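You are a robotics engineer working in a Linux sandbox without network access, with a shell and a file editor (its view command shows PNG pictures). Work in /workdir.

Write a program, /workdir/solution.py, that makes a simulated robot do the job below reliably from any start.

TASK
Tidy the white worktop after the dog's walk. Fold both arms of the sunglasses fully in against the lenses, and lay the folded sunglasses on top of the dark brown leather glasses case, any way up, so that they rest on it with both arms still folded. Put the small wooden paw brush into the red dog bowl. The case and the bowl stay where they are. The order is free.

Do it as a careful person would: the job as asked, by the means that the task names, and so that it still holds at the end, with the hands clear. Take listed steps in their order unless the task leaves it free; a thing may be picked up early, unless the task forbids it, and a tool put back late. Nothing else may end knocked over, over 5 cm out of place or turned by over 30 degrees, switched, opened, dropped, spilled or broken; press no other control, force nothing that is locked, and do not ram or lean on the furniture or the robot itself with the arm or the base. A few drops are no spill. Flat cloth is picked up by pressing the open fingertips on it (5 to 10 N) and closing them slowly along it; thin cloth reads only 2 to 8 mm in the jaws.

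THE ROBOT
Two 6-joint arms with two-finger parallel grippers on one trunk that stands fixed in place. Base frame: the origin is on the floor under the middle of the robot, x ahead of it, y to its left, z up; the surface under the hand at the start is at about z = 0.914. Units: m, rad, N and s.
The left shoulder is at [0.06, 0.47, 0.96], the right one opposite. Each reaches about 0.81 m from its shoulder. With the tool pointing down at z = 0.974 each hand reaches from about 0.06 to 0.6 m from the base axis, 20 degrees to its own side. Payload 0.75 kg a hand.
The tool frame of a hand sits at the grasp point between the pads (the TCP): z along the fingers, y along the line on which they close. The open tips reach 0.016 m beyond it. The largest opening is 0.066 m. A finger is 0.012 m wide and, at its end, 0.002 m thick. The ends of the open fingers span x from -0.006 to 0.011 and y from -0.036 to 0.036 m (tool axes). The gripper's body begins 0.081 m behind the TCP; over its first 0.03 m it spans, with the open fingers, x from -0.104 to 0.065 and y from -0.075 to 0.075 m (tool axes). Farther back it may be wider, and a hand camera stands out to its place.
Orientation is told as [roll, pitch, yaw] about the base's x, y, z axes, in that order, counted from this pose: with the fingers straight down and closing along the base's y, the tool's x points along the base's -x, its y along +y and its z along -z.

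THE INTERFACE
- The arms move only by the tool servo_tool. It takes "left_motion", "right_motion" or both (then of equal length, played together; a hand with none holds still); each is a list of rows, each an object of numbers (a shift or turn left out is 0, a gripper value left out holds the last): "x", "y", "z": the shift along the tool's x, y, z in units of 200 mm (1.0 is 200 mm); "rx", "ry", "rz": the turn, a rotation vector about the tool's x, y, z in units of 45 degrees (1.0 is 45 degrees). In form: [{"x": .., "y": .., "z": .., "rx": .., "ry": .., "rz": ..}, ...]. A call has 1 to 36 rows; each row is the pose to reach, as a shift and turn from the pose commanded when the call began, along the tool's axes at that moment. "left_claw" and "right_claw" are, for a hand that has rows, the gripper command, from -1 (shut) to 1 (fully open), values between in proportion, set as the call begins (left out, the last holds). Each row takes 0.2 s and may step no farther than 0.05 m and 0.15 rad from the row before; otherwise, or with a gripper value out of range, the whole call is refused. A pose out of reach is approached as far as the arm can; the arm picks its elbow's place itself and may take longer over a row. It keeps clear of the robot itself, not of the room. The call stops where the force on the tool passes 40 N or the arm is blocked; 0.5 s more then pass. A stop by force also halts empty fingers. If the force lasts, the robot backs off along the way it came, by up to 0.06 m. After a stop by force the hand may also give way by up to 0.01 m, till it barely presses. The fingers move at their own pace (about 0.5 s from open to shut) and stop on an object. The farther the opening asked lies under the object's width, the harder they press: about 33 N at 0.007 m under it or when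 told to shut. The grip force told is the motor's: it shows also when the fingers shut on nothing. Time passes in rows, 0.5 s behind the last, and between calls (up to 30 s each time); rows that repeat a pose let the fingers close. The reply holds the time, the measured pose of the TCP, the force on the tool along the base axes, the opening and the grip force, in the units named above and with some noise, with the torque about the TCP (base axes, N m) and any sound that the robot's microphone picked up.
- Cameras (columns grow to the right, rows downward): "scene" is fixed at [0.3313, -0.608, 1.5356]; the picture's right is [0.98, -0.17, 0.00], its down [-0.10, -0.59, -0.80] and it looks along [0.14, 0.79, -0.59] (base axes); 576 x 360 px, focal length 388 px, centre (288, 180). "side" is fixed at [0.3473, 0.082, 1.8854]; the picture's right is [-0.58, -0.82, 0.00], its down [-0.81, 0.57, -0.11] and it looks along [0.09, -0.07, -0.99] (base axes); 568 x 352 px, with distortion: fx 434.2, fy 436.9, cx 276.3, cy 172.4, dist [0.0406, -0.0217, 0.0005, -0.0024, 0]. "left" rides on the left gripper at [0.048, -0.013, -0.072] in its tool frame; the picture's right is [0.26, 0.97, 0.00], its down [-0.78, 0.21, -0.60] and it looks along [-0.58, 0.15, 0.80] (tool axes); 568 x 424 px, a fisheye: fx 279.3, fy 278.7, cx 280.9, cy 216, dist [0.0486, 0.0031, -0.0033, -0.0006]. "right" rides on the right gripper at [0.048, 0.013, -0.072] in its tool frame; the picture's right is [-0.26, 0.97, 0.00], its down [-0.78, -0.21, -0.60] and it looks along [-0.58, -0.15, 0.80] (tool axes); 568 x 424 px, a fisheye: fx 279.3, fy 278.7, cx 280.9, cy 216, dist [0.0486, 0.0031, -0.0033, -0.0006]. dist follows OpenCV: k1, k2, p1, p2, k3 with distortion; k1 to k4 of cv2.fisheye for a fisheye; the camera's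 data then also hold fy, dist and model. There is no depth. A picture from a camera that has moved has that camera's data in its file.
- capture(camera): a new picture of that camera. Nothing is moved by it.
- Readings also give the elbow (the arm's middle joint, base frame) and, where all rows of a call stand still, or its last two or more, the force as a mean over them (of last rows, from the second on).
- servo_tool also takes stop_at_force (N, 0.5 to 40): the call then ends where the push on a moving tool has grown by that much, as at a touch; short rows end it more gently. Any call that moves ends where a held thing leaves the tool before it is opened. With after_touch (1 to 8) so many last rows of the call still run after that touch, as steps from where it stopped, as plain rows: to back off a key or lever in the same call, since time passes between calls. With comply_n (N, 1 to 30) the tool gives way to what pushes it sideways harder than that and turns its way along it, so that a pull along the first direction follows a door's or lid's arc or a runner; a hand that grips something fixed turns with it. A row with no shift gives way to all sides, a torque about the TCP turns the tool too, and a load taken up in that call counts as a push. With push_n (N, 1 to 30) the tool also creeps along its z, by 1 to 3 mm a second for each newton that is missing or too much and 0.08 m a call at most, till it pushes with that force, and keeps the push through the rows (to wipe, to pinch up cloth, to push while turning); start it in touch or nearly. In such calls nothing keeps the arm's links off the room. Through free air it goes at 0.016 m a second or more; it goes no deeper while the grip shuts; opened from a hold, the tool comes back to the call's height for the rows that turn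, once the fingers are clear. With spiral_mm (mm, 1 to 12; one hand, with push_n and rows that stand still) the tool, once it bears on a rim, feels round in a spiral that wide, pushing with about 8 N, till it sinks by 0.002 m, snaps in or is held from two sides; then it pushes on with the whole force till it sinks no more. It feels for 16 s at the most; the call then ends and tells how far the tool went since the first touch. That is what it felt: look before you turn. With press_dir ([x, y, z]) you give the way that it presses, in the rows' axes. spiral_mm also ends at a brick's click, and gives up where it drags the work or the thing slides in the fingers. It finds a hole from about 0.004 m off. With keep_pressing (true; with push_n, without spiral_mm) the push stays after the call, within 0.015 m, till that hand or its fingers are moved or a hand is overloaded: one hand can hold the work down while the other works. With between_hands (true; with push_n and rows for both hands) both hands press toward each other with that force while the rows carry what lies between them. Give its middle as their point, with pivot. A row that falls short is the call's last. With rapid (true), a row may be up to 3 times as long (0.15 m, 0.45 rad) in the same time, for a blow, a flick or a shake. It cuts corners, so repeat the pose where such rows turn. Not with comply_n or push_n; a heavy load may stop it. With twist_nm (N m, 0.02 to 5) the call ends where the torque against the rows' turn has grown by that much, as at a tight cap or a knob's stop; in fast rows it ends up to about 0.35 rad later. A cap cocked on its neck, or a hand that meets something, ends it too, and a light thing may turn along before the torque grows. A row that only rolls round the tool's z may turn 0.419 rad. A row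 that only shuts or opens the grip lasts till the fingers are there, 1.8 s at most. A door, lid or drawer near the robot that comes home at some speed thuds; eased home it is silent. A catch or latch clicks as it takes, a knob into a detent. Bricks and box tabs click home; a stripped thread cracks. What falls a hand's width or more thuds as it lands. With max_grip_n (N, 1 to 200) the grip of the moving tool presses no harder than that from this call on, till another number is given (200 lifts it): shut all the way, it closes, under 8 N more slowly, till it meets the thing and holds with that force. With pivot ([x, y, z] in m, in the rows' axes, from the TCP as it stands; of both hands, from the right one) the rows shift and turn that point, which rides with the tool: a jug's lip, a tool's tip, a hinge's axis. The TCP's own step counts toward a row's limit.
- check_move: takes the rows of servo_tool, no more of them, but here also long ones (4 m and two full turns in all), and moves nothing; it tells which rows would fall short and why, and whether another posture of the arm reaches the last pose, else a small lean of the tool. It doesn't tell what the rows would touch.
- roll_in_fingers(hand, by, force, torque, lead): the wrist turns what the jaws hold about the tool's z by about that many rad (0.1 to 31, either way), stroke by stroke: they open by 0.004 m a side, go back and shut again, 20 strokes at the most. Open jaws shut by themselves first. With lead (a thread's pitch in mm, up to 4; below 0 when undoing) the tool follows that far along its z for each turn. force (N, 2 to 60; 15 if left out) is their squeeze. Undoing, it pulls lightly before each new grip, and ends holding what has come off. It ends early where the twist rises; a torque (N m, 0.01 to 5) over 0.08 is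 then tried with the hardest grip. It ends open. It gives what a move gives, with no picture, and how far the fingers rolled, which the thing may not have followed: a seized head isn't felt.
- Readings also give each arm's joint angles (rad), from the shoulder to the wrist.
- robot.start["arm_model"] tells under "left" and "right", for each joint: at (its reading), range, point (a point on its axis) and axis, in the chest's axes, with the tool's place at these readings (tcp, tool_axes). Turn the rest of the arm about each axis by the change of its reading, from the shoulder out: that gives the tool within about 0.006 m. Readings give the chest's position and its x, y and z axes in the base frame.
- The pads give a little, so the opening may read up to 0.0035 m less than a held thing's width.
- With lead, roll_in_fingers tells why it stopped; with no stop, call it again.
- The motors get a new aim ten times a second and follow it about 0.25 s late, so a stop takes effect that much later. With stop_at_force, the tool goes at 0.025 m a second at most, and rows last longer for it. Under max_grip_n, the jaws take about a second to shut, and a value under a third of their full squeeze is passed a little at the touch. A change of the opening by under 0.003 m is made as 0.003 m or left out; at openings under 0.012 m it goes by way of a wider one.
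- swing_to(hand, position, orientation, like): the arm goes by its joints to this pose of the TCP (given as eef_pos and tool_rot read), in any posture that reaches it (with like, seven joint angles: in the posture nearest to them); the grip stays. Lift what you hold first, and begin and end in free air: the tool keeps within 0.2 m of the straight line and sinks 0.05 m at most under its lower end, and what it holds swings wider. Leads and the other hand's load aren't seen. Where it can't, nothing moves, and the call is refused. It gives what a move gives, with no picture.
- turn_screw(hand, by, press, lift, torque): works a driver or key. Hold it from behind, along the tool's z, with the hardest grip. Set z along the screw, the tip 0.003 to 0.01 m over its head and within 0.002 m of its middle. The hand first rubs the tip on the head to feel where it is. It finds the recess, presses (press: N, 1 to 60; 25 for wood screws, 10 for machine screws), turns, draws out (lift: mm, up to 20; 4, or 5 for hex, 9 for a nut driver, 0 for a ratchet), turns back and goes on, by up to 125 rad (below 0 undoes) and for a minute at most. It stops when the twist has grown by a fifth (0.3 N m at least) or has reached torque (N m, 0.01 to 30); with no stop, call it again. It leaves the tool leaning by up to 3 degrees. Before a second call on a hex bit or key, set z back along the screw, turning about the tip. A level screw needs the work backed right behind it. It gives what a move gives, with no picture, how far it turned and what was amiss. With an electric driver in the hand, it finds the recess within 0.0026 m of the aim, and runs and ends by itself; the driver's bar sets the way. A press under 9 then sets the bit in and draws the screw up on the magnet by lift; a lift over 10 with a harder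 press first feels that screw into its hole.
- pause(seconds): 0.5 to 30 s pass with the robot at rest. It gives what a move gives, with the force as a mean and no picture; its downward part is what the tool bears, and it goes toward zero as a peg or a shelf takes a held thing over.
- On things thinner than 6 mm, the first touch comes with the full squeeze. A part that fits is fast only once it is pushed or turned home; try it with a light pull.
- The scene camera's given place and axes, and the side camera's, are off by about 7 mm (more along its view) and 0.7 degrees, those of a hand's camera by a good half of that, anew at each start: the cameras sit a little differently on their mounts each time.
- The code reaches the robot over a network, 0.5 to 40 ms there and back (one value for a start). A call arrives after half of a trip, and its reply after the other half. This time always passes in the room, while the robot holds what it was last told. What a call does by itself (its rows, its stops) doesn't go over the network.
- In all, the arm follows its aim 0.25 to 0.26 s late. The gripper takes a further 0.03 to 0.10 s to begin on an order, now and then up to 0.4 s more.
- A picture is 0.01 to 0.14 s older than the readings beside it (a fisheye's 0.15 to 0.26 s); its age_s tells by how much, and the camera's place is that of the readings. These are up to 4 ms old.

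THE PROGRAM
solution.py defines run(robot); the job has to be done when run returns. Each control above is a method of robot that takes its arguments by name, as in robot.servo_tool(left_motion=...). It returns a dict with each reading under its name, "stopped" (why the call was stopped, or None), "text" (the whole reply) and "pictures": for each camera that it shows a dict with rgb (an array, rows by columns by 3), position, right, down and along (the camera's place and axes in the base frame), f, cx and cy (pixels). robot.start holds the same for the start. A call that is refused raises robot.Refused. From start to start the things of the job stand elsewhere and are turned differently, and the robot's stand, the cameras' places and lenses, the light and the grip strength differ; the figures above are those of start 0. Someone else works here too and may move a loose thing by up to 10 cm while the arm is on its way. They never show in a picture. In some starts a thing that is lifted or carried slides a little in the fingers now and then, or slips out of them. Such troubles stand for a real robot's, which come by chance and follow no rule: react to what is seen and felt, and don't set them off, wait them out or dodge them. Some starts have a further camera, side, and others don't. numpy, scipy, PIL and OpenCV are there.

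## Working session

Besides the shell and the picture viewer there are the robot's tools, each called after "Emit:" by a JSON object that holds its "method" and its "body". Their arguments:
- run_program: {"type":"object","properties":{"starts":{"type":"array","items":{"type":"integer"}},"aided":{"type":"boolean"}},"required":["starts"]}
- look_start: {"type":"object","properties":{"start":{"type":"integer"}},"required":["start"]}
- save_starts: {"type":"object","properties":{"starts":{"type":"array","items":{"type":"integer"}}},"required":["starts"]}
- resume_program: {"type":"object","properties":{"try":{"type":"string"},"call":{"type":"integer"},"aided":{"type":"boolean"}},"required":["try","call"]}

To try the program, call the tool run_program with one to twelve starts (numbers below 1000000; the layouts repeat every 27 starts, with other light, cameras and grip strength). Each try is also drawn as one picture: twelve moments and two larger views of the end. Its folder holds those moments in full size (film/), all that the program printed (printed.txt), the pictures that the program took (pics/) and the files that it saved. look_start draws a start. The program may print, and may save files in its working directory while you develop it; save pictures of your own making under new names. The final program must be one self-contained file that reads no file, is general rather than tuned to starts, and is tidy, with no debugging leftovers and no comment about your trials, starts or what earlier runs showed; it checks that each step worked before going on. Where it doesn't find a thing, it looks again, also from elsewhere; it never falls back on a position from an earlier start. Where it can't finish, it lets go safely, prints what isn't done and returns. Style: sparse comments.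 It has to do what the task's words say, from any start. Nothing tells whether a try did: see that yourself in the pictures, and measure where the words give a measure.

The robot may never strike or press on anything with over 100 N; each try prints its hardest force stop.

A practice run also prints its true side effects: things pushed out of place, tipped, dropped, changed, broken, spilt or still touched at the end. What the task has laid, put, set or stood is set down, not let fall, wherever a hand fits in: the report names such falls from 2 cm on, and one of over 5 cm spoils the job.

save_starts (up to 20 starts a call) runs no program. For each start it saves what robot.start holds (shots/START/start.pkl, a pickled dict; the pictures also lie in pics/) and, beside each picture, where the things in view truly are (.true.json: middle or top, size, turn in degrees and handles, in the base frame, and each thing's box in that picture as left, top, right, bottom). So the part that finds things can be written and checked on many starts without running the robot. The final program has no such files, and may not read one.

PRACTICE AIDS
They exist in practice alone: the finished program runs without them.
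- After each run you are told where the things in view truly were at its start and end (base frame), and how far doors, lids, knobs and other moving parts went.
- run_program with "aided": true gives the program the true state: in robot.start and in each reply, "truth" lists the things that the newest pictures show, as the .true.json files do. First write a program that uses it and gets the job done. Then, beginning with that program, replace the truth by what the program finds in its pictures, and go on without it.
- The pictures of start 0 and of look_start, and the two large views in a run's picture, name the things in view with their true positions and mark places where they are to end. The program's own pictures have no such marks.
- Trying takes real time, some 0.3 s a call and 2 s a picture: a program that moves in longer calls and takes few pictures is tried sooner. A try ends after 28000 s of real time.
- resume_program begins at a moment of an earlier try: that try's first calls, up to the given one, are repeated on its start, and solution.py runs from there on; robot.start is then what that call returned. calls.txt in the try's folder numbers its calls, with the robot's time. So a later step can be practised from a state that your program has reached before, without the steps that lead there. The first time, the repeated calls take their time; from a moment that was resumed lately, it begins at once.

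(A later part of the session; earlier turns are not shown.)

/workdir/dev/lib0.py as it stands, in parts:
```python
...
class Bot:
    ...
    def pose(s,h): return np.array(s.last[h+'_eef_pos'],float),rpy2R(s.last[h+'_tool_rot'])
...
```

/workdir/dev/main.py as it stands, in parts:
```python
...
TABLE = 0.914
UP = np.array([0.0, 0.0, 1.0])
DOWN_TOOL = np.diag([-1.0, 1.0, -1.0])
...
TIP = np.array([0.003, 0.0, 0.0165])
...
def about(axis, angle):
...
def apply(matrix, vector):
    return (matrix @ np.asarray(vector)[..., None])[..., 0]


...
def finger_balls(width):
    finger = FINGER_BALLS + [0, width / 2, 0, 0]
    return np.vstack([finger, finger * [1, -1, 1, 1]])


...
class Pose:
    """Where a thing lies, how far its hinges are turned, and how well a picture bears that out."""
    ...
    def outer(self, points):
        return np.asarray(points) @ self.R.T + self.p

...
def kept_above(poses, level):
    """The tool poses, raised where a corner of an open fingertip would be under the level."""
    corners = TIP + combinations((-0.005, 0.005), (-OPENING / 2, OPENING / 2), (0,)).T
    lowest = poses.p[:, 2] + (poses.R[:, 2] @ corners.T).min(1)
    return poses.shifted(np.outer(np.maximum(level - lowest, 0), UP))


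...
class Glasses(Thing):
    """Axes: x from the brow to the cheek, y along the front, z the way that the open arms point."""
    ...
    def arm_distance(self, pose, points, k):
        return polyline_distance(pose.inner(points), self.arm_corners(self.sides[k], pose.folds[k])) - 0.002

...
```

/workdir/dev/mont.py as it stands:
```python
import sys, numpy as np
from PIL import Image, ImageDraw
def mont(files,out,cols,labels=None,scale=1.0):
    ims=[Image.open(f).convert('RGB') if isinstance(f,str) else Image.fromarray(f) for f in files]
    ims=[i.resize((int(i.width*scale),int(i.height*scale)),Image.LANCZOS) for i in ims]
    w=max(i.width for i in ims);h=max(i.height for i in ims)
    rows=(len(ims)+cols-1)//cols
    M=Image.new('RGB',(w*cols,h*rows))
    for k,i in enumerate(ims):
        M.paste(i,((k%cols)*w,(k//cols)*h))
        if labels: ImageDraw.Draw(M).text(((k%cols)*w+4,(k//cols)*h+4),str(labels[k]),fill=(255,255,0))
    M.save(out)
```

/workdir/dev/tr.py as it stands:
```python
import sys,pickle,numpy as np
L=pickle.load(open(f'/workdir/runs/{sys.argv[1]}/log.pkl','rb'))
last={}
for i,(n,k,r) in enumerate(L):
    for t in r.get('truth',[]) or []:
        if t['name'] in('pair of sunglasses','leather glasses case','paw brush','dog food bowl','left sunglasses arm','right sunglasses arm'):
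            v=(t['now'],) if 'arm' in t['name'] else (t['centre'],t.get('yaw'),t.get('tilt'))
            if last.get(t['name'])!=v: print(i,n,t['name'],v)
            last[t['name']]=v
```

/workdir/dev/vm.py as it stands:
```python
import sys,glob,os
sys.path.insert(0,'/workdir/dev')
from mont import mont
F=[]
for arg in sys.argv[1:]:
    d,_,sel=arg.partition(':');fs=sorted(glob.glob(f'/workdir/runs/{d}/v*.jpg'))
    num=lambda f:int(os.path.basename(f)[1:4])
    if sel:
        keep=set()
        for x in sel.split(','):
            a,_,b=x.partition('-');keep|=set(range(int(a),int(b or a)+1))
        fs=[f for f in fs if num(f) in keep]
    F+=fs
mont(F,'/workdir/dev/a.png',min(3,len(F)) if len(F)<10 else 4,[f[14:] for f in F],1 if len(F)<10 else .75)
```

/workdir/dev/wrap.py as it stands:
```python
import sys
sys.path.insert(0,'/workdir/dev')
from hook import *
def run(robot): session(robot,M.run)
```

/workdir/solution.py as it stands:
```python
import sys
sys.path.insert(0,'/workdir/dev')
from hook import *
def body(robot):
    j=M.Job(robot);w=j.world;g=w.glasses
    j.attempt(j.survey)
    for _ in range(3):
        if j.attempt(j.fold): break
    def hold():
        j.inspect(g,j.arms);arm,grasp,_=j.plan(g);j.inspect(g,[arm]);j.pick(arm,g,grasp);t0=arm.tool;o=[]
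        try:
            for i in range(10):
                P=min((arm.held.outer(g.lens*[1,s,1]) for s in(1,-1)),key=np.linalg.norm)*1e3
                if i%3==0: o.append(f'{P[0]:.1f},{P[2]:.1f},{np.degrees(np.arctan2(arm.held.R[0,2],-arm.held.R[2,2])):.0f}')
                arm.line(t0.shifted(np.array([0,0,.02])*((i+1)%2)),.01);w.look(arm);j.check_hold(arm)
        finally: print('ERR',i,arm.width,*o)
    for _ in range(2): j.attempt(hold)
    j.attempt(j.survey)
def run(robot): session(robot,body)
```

Emit:
{"method": "run_program", "body": {"starts": [14,12,10,18,23], "aided": true}}

```text
start 14: the program ran to its end; ended at 168 s after 120 calls; force stops 0; side effects: none; picture: runs/021_start14/film.png
truly, at the start (base frame, m): left sunglasses arm middle [0.512, -0.051, 0.997], turned to 0.0 degrees (shut 0.0, open 87.0); right sunglasses arm middle [0.519, -0.192, 0.997], turned to 0.0 degrees (shut 0.0, open 87.0); pair of sunglasses middle [0.513, -0.121, 0.917], turned -87.0 degrees; leather glasses case middle [0.395, 0.077, 0.93], turned -5.0 degrees; paw brush middle [0.581, 0.012, 0.931], turned 101.0 degrees; dog food bowl middle [0.486, 0.259, 0.941], turned 10.0 degrees
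truly, at the end (base frame, m): left sunglasses arm middle [0.522, -0.126, 0.925], turned to 87.0 degrees (shut 0.0, open 87.0); right sunglasses arm middle [0.521, -0.126, 0.932], turned to 81.8 degrees (shut 0.0, open 87.0); pair of sunglasses middle [0.521, -0.125, 0.917], turned -166.0 degrees; leather glasses case middle [0.395, 0.077, 0.93], turned -5.0 degrees; paw brush middle [0.581, 0.012, 0.931], turned 101.0 degrees; dog food bowl middle [0.486, 0.259, 0.941], turned 10.0 degrees
truly, parts that move: left sunglasses arm turns from 0 (shut) to 87 (open) degrees: 0 at the start, 0 to 87 on the way, 87 at the end; right sunglasses arm turns from 0 (shut) to 87 (open) degrees: 0 at the start, 0 to 81.9 on the way, 81.8 at the end; left drawer slides from 0 (shut) to 420 (open) mm: 0 at the start, 0 to 0 on the way, 0 at the end; jar clasp turns from 0 (shut) to 75 (open) degrees: 0 at the start, 0 to 0 on the way, 0 at the end; crate bolt slides from 0 (shut) to 43 (open) mm: 0 at the start, 0 to 0 on the way, 0 at the end; right drawer slides from 0 (shut) to 420 (open) mm: 0 at the start, 0 to 0 on the way, 0 at the end
ERR 9 0.057 5.9,13.6,-34 5.9,13.4,-35 5.9,13.4,-35 5.9,13.4,-35
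ERR 9 0.0573 7.8,13.2,-35 7.8,13.2,-35 7.8,13.2,-35 7.8,13.2,-35
calls 120 sim 167.9 real 175

start 12: the program ran to its end; ended at 170 s after 124 calls; force stops 0; side effects: none; picture: runs/021_start12/film.png
truly, at the start (base frame, m): left sunglasses arm middle [0.492, -0.007, 0.997], turned to 0.0 degrees (shut 0.0, open 87.0); right sunglasses arm middle [0.491, -0.148, 0.997], turned to 0.0 degrees (shut 0.0, open 87.0); pair of sunglasses middle [0.489, -0.078, 0.917], turned -90.0 degrees; leather glasses case middle [0.37, 0.107, 0.93], turned -119.0 degrees; paw brush middle [0.578, -0.042, 0.931], turned -77.0 degrees; dog food bowl middle [0.582, 0.232, 0.941], turned -90.0 degrees
truly, at the end (base frame, m): left sunglasses arm middle [0.475, -0.06, 0.925], turned to 87.0 degrees (shut 0.0, open 87.0); right sunglasses arm middle [0.475, -0.061, 0.932], turned to 81.8 degrees (shut 0.0, open 87.0); pair of sunglasses middle [0.474, -0.06, 0.917], turned -90.0 degrees; leather glasses case middle [0.37, 0.107, 0.93], turned -119.0 degrees; paw brush middle [0.578, -0.042, 0.931], turned -77.0 degrees; dog food bowl middle [0.582, 0.232, 0.941], turned -90.0 degrees; right drawer middle [0.573, -0.479, 0.741], slid to 0.0 (shut 0.0, open 0.42)
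truly, parts that move: left sunglasses arm turns from 0 (shut) to 87 (open) degrees: 0 at the start, 0 to 87 on the way, 87 at the end; right sunglasses arm turns from 0 (shut) to 87 (open) degrees: 0 at the start, 0 to 81.8 on the way, 81.8 at the end; right drawer slides from 0 (shut) to 420 (open) mm: 0 at the start, 0 to 0 on the way, 0 at the end; left drawer slides from 0 (shut) to 420 (open) mm: 0 at the start, 0 to 0 on the way, 0 at the end; jar clasp turns from 0 (shut) to 75 (open) degrees: 0 at the start, 0 to 0 on the way, 0 at the end; crate bolt slides from 0 (shut) to 43 (open) mm: 0 at the start, 0 to 0 on the way, 0 at the end
ERR 9 0.0568 -2.8,16.7,-26 -2.9,16.8,-26 -2.8,16.6,-26 -2.8,16.5,-26
ERR 9 0.0568 -1.3,15.5,-27 -1.5,15.7,-27 -1.3,15.5,-27 -1.5,15.7,-27
calls 124 sim 169.5 real 173

start 10: the program ran to its end; ended at 184 s after 129 calls; force stops 0; side effects: none; picture: runs/021_start10/film.png
truly, at the start (base frame, m): left sunglasses arm middle [0.494, -0.032, 0.997], turned to 0.0 degrees (shut 0.0, open 87.0); right sunglasses arm middle [0.483, -0.173, 0.997], turned to 0.0 degrees (shut 0.0, open 87.0); pair of sunglasses middle [0.486, -0.102, 0.917], turned -95.0 degrees; leather glasses case middle [0.417, 0.12, 0.93], turned 68.0 degrees; paw brush middle [0.569, 0.015, 0.931], turned 82.0 degrees; dog food bowl middle [0.6, 0.2, 0.941], turned -95.0 degrees
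truly, at the end (base frame, m): left sunglasses arm middle [0.482, -0.106, 0.925], turned to 87.0 degrees (shut 0.0, open 87.0); right sunglasses arm middle [0.482, -0.106, 0.932], turned to 81.8 degrees (shut 0.0, open 87.0); pair of sunglasses middle [0.481, -0.105, 0.917], turned -144.0 degrees; leather glasses case middle [0.417, 0.12, 0.93], turned 68.0 degrees; paw brush middle [0.569, 0.015, 0.931], turned 82.0 degrees; dog food bowl middle [0.6, 0.2, 0.941], turned -95.0 degrees; right drawer middle [0.54, -0.509, 0.741], slid to 0.0 (shut 0.0, open 0.42)
truly, parts that move: left sunglasses arm turns from 0 (shut) to 87 (open) degrees: 0 at the start, 0 to 87 on the way, 87 at the end; right sunglasses arm turns from 0 (shut) to 87 (open) degrees: 0 at the start, 0 to 82.1 on the way, 81.8 at the end; right drawer slides from 0 (shut) to 420 (open) mm: 0 at the start, 0 to 0 on the way, 0 at the end; left drawer slides from 0 (shut) to 420 (open) mm: 0 at the start, 0 to 0 on the way, 0 at the end; jar clasp turns from 0 (shut) to 75 (open) degrees: 0 at the start, 0 to 0 on the way, 0 at the end; crate bolt slides from 0 (shut) to 43 (open) mm: 0 at the start, 0 to 0 on the way, 0 at the end
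ERR 9 0.0584 4.2,14.4,-34 4.3,14.2,-34 4.3,14.1,-35 4.4,14.0,-35
ERR 9 0.0586 5.3,13.7,-35 5.1,14.0,-35 5.2,13.6,-35 5.2,14.0,-35
calls 129 sim 183.6 real 182

start 18: the program ran to its end; ended at 160 s after 119 calls; force stops 0; side effects: none; picture: runs/021_start18/film.png
truly, at the start (base frame, m): left sunglasses arm middle [0.491, -0.031, 0.997], turned to 0.0 degrees (shut 0.0, open 87.0); right sunglasses arm middle [0.482, -0.172, 0.997], turned to 0.0 degrees (shut 0.0, open 87.0); pair of sunglasses middle [0.484, -0.102, 0.917], turned -94.0 degrees; leather glasses case middle [0.391, 0.041, 0.93], turned 83.0 degrees; paw brush middle [0.577, -0.003, 0.931], turned -56.0 degrees; dog food bowl middle [0.528, 0.233, 0.941], turned -93.0 degrees
truly, at the end (base frame, m): left sunglasses arm middle [0.485, -0.101, 0.925], turned to 87.0 degrees (shut 0.0, open 87.0); right sunglasses arm middle [0.485, -0.102, 0.932], turned to 81.8 degrees (shut 0.0, open 87.0); pair of sunglasses middle [0.485, -0.101, 0.917], turned -138.0 degrees; leather glasses case middle [0.391, 0.041, 0.93], turned 83.0 degrees; paw brush middle [0.577, -0.003, 0.931], turned -56.0 degrees; dog food bowl middle [0.528, 0.233, 0.941], turned -93.0 degrees; right drawer middle [0.546, -0.507, 0.741], slid to 0.0 (shut 0.0, open 0.42)
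truly, parts that move: left sunglasses arm turns from 0 (shut) to 87 (open) degrees: 0 at the start, 0 to 87 on the way, 87 at the end; right sunglasses arm turns from 0 (shut) to 87 (open) degrees: 0 at the start, 0 to 82 on the way, 81.8 at the end; right drawer slides from 0 (shut) to 420 (open) mm: 0 at the start, 0 to 0 on the way, 0 at the end; left drawer slides from 0 (shut) to 420 (open) mm: 0 at the start, 0 to 0 on the way, 0 at the end; jar clasp turns from 0 (shut) to 75 (open) degrees: 0 at the start, 0 to 0 on the way, 0 at the end; crate bolt slides from 0 (shut) to 43 (open) mm: 0 at the start, 0 to 0 on the way, 0 at the end
ERR 9 0.0585 3.0,13.6,-27 3.2,13.4,-27 3.1,13.3,-27 3.1,13.4,-27
ERR 9 0.0585 4.7,14.1,-17 4.6,14.4,-17 4.8,14.0,-18 4.6,14.4,-18
calls 119 sim 160.2 real 162

start 23: the program ran to its end; ended at 161 s after 115 calls; force stops 0; side effects: none; picture: runs/021_start23/film.png
truly, at the start (base frame, m): left sunglasses arm middle [0.492, -0.046, 0.997], turned to 0.0 degrees (shut 0.0, open 87.0); right sunglasses arm middle [0.48, -0.186, 0.997], turned to 0.0 degrees (shut 0.0, open 87.0); pair of sunglasses middle [0.484, -0.116, 0.917], turned -95.0 degrees; leather glasses case middle [0.415, 0.121, 0.93], turned -94.0 degrees; paw brush middle [0.559, 0.025, 0.931], turned 98.0 degrees; dog food bowl middle [0.6, 0.185, 0.941], turned -95.0 degrees
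truly, at the end (base frame, m): left sunglasses arm middle [0.48, -0.115, 0.925], turned to 87.0 degrees (shut 0.0, open 87.0); right sunglasses arm middle [0.48, -0.115, 0.932], turned to 81.8 degrees (shut 0.0, open 87.0); pair of sunglasses middle [0.48, -0.114, 0.917], turned -137.0 degrees; leather glasses case middle [0.415, 0.121, 0.93], turned -94.0 degrees; paw brush middle [0.559, 0.025, 0.931], turned 98.0 degrees; dog food bowl middle [0.6, 0.185, 0.941], turned -95.0 degrees; right drawer middle [0.536, -0.523, 0.741], slid to 0.0 (shut 0.0, open 0.42)
truly, parts that move: left sunglasses arm turns from 0 (shut) to 87 (open) degrees: 0 at the start, 0 to 87 on the way, 87 at the end; right sunglasses arm turns from 0 (shut) to 87 (open) degrees: 0 at the start, 0 to 81.8 on the way, 81.8 at the end; right drawer slides from 0 (shut) to 420 (open) mm: 0 at the start, 0 to 0 on the way, 0 at the end; left drawer slides from 0 (shut) to 420 (open) mm: 0 at the start, 0 to 0 on the way, 0 at the end; jar clasp turns from 0 (shut) to 75 (open) degrees: 0 at the start, 0 to 0 on the way, 0 at the end; crate bolt slides from 0 (shut) to 43 (open) mm: 0 at the start, 0 to 0 on the way, 0 at the end
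ERR 9 0.0569 3.1,13.7,-35 3.1,13.3,-35 2.7,14.1,-35 3.3,13.1,-35
ERR 9 0.0569 4.9,13.9,-35 5.2,13.4,-35 4.9,13.8,-35 5.2,13.2,-35
calls 115 sim 161.2 real 166
```

```bash
cd /workdir && cp dev/wrap.py solution.py && cat > /tmp/t.py <<'EOF'
import sys;sys.path.insert(0,'/workdir/dev')
from main import *
np.set_printoptions(suppress=True,linewidth=200,precision=1)
g=Glasses();pose=Pose([0,0,TABLE],np.eye(3),np.radians([87,82]))
sk=np.array([-.1,0,.07,.15,.26,.4,.46,.52,.6,.78])
print(sk*100)
for side,flip in((1,0),(1,np.pi),(-1,0),(-1,np.pi)):
  for lean in(0,.3,.6,.75):
    R=about(2,np.pi/2+flip-side*sk)@about(1,-lean)@DOWN_TOOL
    p=pose.outer(g.lens*[1,side,1])+apply(R,.005*UP-TIP);P=kept_above(Pose(p,R),TABLE+.0005)
    b=finger_balls(2*g.radius);c=P.p[:,None]+b[:,:3]@R.swapaxes(1,2)
    print(side,round(flip),lean,np.min([g.arm_distance(pose,c,k)-b[:,3] for k in(0,1)],(0,2))*1e3)
EOF
python /tmp/t.py
```

```text
[-10.   0.   7.  15.  26.  40.  46.  52.  60.  78.]
1 0 0 [ 0.2  3.1  5.   7.1  9.8 12.8 13.1 11.9 10.1  5.6]
1 0 0.3 [ 4.   6.5  8.2 10.  12.2 14.6 14.2 13.1 11.4  7.3]
1 0 0.6 [ 5.7  8.1  9.7 11.3 13.4 15.3 14.3 13.1 11.5  7.4]
1 0 0.75 [ 6.6  8.9 10.4 12.  13.9 15.1 14.  12.9 11.2  7.1]
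1 3 0 [ 2.5  5.2  7.   9.  11.4 14.  13.8 12.7 11.   6.7]
1 3 0.3 [-0.5  2.5  4.5  6.6  9.4 12.4 13.1 11.9 10.1  5.6]
1 3 0.6 [-2.5  0.5  2.1  3.9  6.9 10.8 11.3  9.9  7.9  3.3]
1 3 0.75 [-2.1 -0.6  0.1  1.6  4.6  9.  10.3  8.7  6.6  1.7]
-1 0 0 [ 4.1  6.5  8.2  9.9 12.2 14.6 13.9 12.7 11.   6.7]
-1 0 0.3 [ 3.   5.5  7.2  9.1 11.4 14.  13.1 11.8 10.1  5.6]
-1 0 0.6 [ 1.9  4.6  6.4  8.1 10.4 12.4 11.1  9.6  7.7  3.2]
-1 0 0.75 [ 1.5  3.3  4.8  6.6  9.2 11.6 10.1  8.6  6.5  1.6]
-1 3 0 [ 3.1  5.5  7.2  9.1 11.4 14.  13.1 11.9 10.1  5.6]
-1 3 0.3 [ 4.   6.5  8.2 10.  12.2 14.7 14.1 13.  11.4  7.2]
-1 3 0.6 [ 3.7  6.2  7.9  9.8 12.1 14.6 14.5 13.4 11.8  7.6]
-1 3 0.75 [ 3.4  6.   7.7  9.6 11.9 14.5 14.4 13.2 11.   4.4]
```

```bash
cd /workdir && grep -n -A45 "DROP 31" runs/020_start14/full.txt | grep -v "follow\|RECOV" | cut -c1-170; grep -B4 "DROP 31" runs/020_start14/full.txt | cut -c1-150; python dev/tr.py 020_start14 | grep "pair" | tail -12;  python dev/vm.py 020_start14:112-135
```

```text
133:Setback: DROP 31/44 [0.503, 0.007, 0.944] 158.0 1 [-0.01, 0.01, -1.0] l86.0 r49.3 
135-  112 grip (0.0,) 0.0 19.8
137-112 TRANSFER sunglasses glasses case
139-  114 grip (0.066,) 0.0659 0.0
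140-  115 look right | case | missed ['sunglasses', 'paw brush']
141-  116 look scene | bowl | case | paw b [471 268 914] y40 t0 | missed ['sunglasses']
142-  117 look side | bowl | case | paw b [471 268 914] y41 t0 | missed ['sunglasses']
145-  120 grip (0.066,) 0.0659 0.1
146-  121 look left | case | missed ['sunglasses']
147-  122 look scene | bowl | paw b [471 268 914] y41 t0 | missed ['sunglasses']
148-  123 look side | bowl | sungl [406  55 914] y-84 t0 f[87. 82.] [0. 0.] | paw b [471 268 914] y42 t0 | missed []
150-  125 look left | case | missed ['sunglasses']
151-  126 look scene | bowl | missed ['sunglasses', 'paw brush']
152-  127 look side |  | missed ['sunglasses', 'paw brush']
153-Setback: no clear view of the sunglasses
156-127 SURVEY
158-  129 look scene | bowl | case | paw b [470 268 914] y41 t0 | missed ['sunglasses']
159-  130 look side | bowl | case | paw b [470 268 914] y42 t0 | missed ['sunglasses']
161-  132 look right | case | missed ['sunglasses']
163-  134 look right | case | missed ['sunglasses']
166-  137 look left | bowl | case | paw b [471 268 914] y42 t0 | missed ['sunglasses']
168-  139 look left | bowl | case | missed ['sunglasses']
170-  141 look left | bowl | case | missed ['sunglasses']
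172-141 SURVEY
174-  143 look scene | bowl | case | paw b [471 267 914] y42 t0 | missed ['sunglasses']
175-  144 look side | bowl | case | paw b [470 267 914] y42 t0 | missed ['sunglasses']
177-  146 look right | case | missed ['sunglasses']
  106 grip (0.0,) 0.057 28.2
  107 follow right [ 508. -170.  951.] lag [-0.5 -1.7  0.5] t 200.3
  108 look right |  | missed ['paw brush']
108 PUT right  glasses case
Setback: DROP 31/44 [0.503, 0.007, 0.944] 158.0 1 [-0.01, 0.01, -1.0] l86.0 r49.3 
23 servo_tool pair of sunglasses ([0.512, -0.123, 0.917], -87.0, 89)
62 servo_tool pair of sunglasses ([0.512, -0.122, 0.917], -87.0, 89)
63 servo_tool pair of sunglasses ([0.512, -0.123, 0.917], -89.0, 89)
83 servo_tool pair of sunglasses ([0.515, -0.12, 0.917], -95.0, 90)
84 servo_tool pair of sunglasses ([0.514, -0.121, 0.917], -97.0, 89)
106 servo_tool pair of sunglasses ([0.516, -0.119, 0.917], -102.0, 89)
107 servo_tool pair of sunglasses ([0.516, -0.121, 0.935], -102.0, 89)
109 servo_tool pair of sunglasses ([0.432, 0.036, 1.018], -176.0, 98)
110 servo_tool pair of sunglasses ([0.472, 0.009, 0.944], 171.0, 2)
111 servo_tool pair of sunglasses ([0.503, 0.007, 0.944], 158.0, 1)
112 servo_tool pair of sunglasses ([0.552, -0.013, 0.943], 137.0, 0)
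113 servo_tool pair of sunglasses ([0.592, -0.047, 0.943], 112.0, 0)
```

View /workdir/dev/a.png

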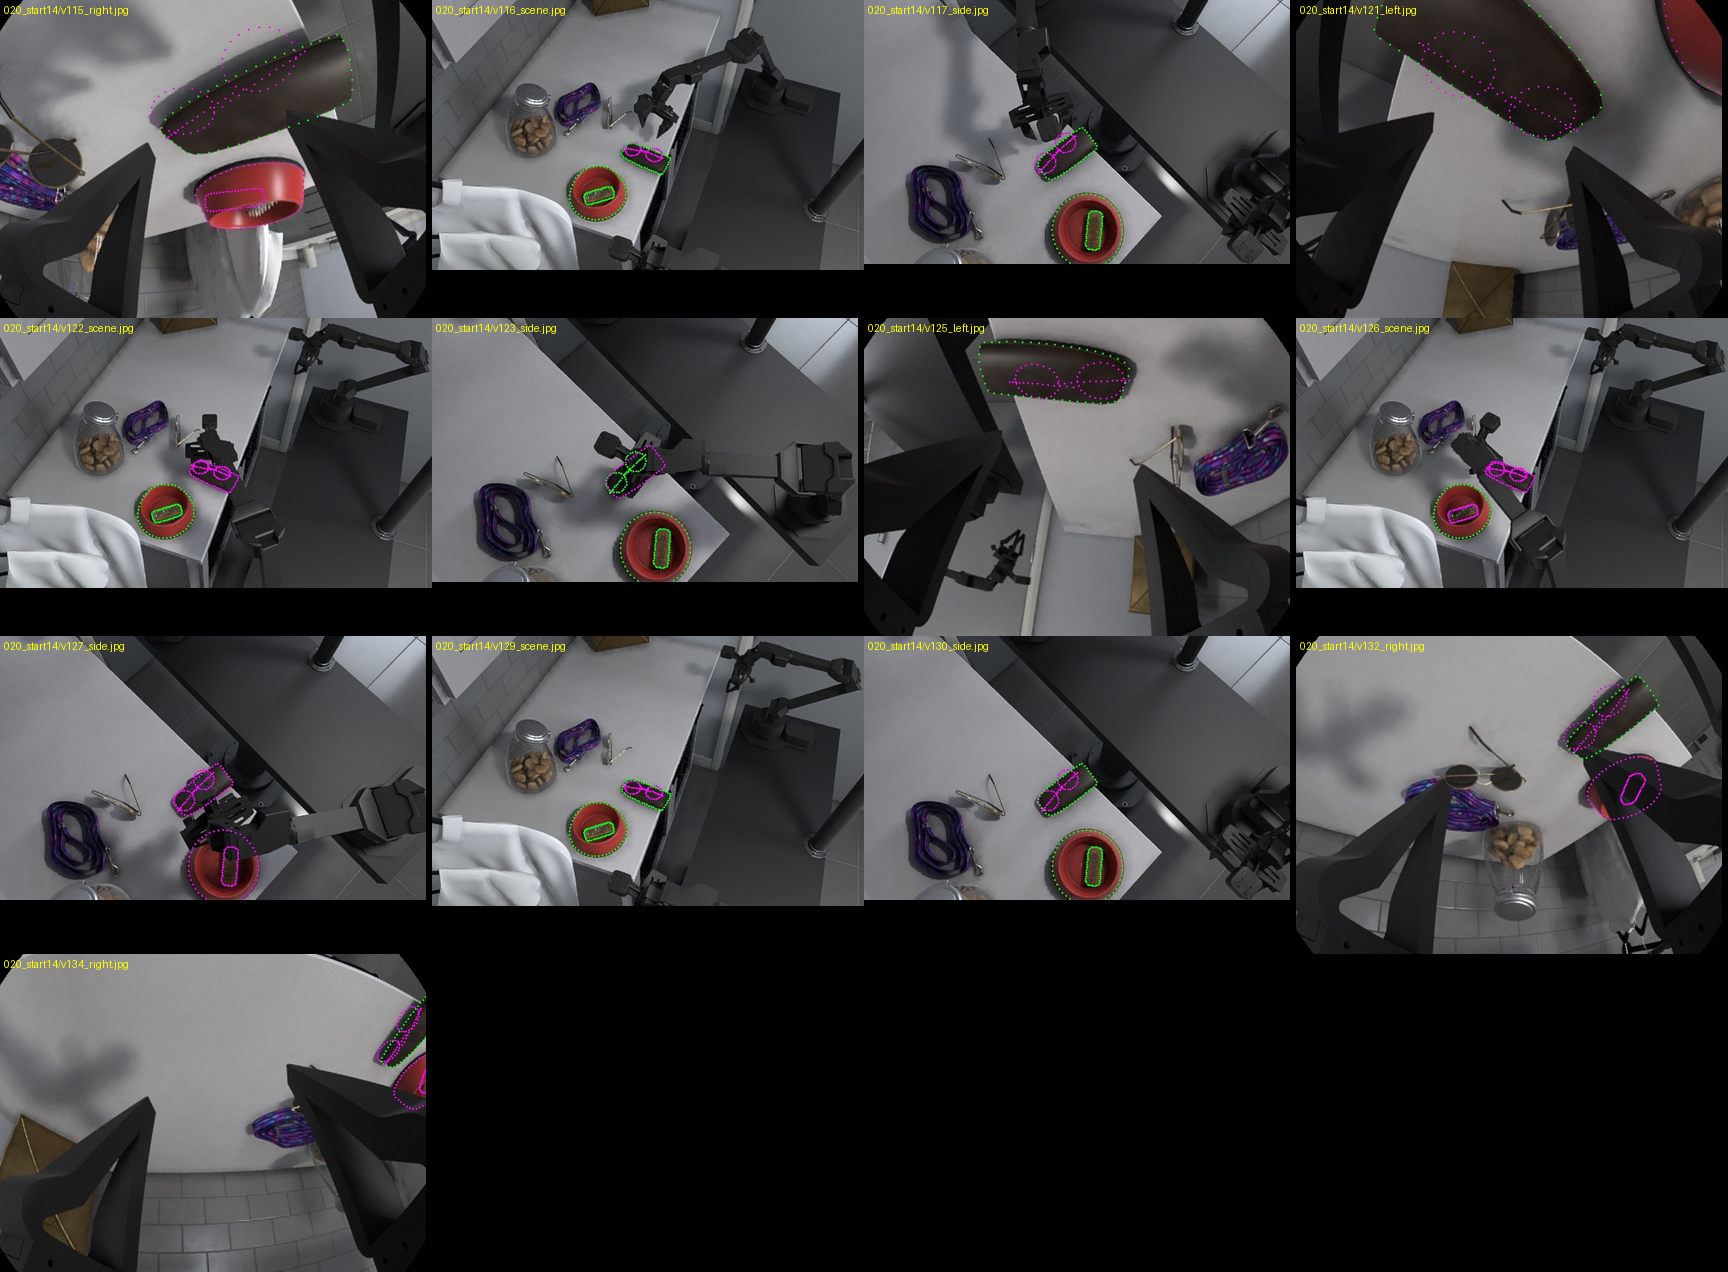

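```bash
cd /workdir && cat > solution.py <<'EOF'
import numpy as np
from scipy.spatial.transform import Rotation
def run(robot):
    r=robot.start;h='right'
    R=Rotation.from_euler('xyz',r[h+'_tool_rot']).as_matrix()@np.diag([-1.,1,-1])
    for i in range(12):
        d=R.T@[0,0,.004]/.2
        r=robot.servo_tool(**{h+'_motion':[dict(x=d[0],y=d[1],z=d[2])]})
        T={t['name']:t for t in r['truth']}['pair of sunglasses']
        print(r['time_s'],r[h+'_eef_pos'],r[h+'_grip_width'],T['centre'],T['yaw'],T['tilt'],str(r['stopped'])[:20])
EOF
```

```text
(no output)
```

Emit:
{"method": "resume_program", "body": {"try": "020_start14", "call": 62, "aided": true}}

```text
start 14: the program ran to its end; ended at 131 s after 12 calls; force stops 0; side effects: temple left is still touched; temple right is still touched; paw brush was dropped, not set down; paw brush was let fall 7 cm into its place; picture: runs/022_start14/film.png
truly, at the start (base frame, m): left sunglasses arm middle [0.512, -0.051, 0.997], turned to 0.0 degrees (shut 0.0, open 87.0); right sunglasses arm middle [0.519, -0.192, 0.997], turned to 0.0 degrees (shut 0.0, open 87.0); pair of sunglasses middle [0.513, -0.121, 0.917], turned -87.0 degrees; leather glasses case middle [0.395, 0.077, 0.93], turned -5.0 degrees; paw brush middle [0.581, 0.012, 0.931], turned 101.0 degrees; dog food bowl middle [0.486, 0.259, 0.941], turned 10.0 degrees
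truly, at the end (base frame, m): left sunglasses arm middle [0.509, -0.147, 0.942], turned to 87.0 degrees (shut 0.0, open 87.0); right sunglasses arm middle [0.511, -0.147, 0.951], turned to 79.5 degrees (shut 0.0, open 87.0); pair of sunglasses middle [0.507, -0.149, 0.934], turned -61.0 degrees; leather glasses case middle [0.395, 0.077, 0.93], turned -5.0 degrees; paw brush middle [0.475, 0.271, 0.941], turned -138.0 degrees; dog food bowl middle [0.486, 0.259, 0.941], turned 10.0 degrees; lead loop clamp middle [0.729, -0.1, 0.931], turned 66.0 degrees; dotted dog lead middle [0.721, -0.054, 0.93], its own corners [[0.679, 0.022, 0.915], [0.726, -0.1, 0.915], [0.726, -0.1, 0.945], [0.68, 0.022, 0.945]], 19% lying open; snap hook middle [0.693, 0.061, 0.931], turned -119.0 degrees; left drawer middle [0.594, 0.01, 0.741], slid to 0.0 (shut 0.0, open 0.42); jar clasp middle [0.739, 0.084, 1.08], turned to 0.0 degrees (shut 0.0, open 75.0); dog biscuit middle [0.751, 0.113, 0.958], turned 68.0 degrees; dog biscuit middle [0.774, 0.091, 0.969], turned -25.0 degrees; crate bolt middle [0.368, -0.259, 0.641], slid to 0.0 (shut 0.0, open 0.043); dog biscuit middle [0.785, 0.088, 0.947], turned -33.0 degrees; dog biscuit middle [0.748, 0.117, 1.021], turned -36.0 degrees
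truly, parts that move: left sunglasses arm turns from 0 (shut) to 87 (open) degrees: 0 at the start, 0 to 87 on the way, 87 at the end; right sunglasses arm turns from 0 (shut) to 87 (open) degrees: 0 at the start, 0 to 81.9 on the way, 79.5 at the end; left drawer slides from 0 (shut) to 420 (open) mm: 0 at the start, 0 to 0 on the way, 0 at the end; jar clasp turns from 0 (shut) to 75 (open) degrees: 0 at the start, 0 to 0 on the way, 0 at the end; crate bolt slides from 0 (shut) to 43 (open) mm: 0 at the start, 0 to 0 on the way, 0 at the end; right drawer slides from 0 (shut) to 420 (open) mm: 0 at the start, 0 to 0 on the way, 0 at the end
123.0 [0.5156, -0.1661, 0.9356] 0.0579 [0.511, -0.122, 0.917] -87.0 88 None
123.8 [0.5145, -0.1662, 0.9358] 0.0579 [0.51, -0.123, 0.917] -87.0 88 None
124.5 [0.5148, -0.166, 0.9404] 0.0579 [0.511, -0.122, 0.922] -87.0 88 None
125.2 [0.5147, -0.1663, 0.9425] 0.0582 [0.511, -0.123, 0.917] -88.0 89 None
126.2 [0.5138, -0.1645, 0.9439] 0.007 [0.507, -0.144, 0.917] -65.0 89 stopped in row 1 (ri
127.0 [0.5137, -0.164, 0.9455] 0.0054 [0.508, -0.146, 0.917] -63.0 87 None
127.8 [0.5142, -0.1637, 0.9494] 0.0038 [0.509, -0.147, 0.919] -62.0 84 None
128.5 [0.5136, -0.1639, 0.9516] 0.0032 [0.507, -0.148, 0.921] -61.0 81 None
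129.2 [0.5128, -0.1642, 0.9541] 0.0032 [0.506, -0.149, 0.923] -61.0 79 None
129.9 [0.5131, -0.1643, 0.9576] 0.0032 [0.506, -0.149, 0.927] -61.0 79 None
130.6 [0.5133, -0.1642, 0.9615] 0.0032 [0.506, -0.149, 0.93] -61.0 79 None
131.4 [0.5133, -0.1643, 0.9649] 0.0032 [0.507, -0.149, 0.934] -61.0 79 None
```

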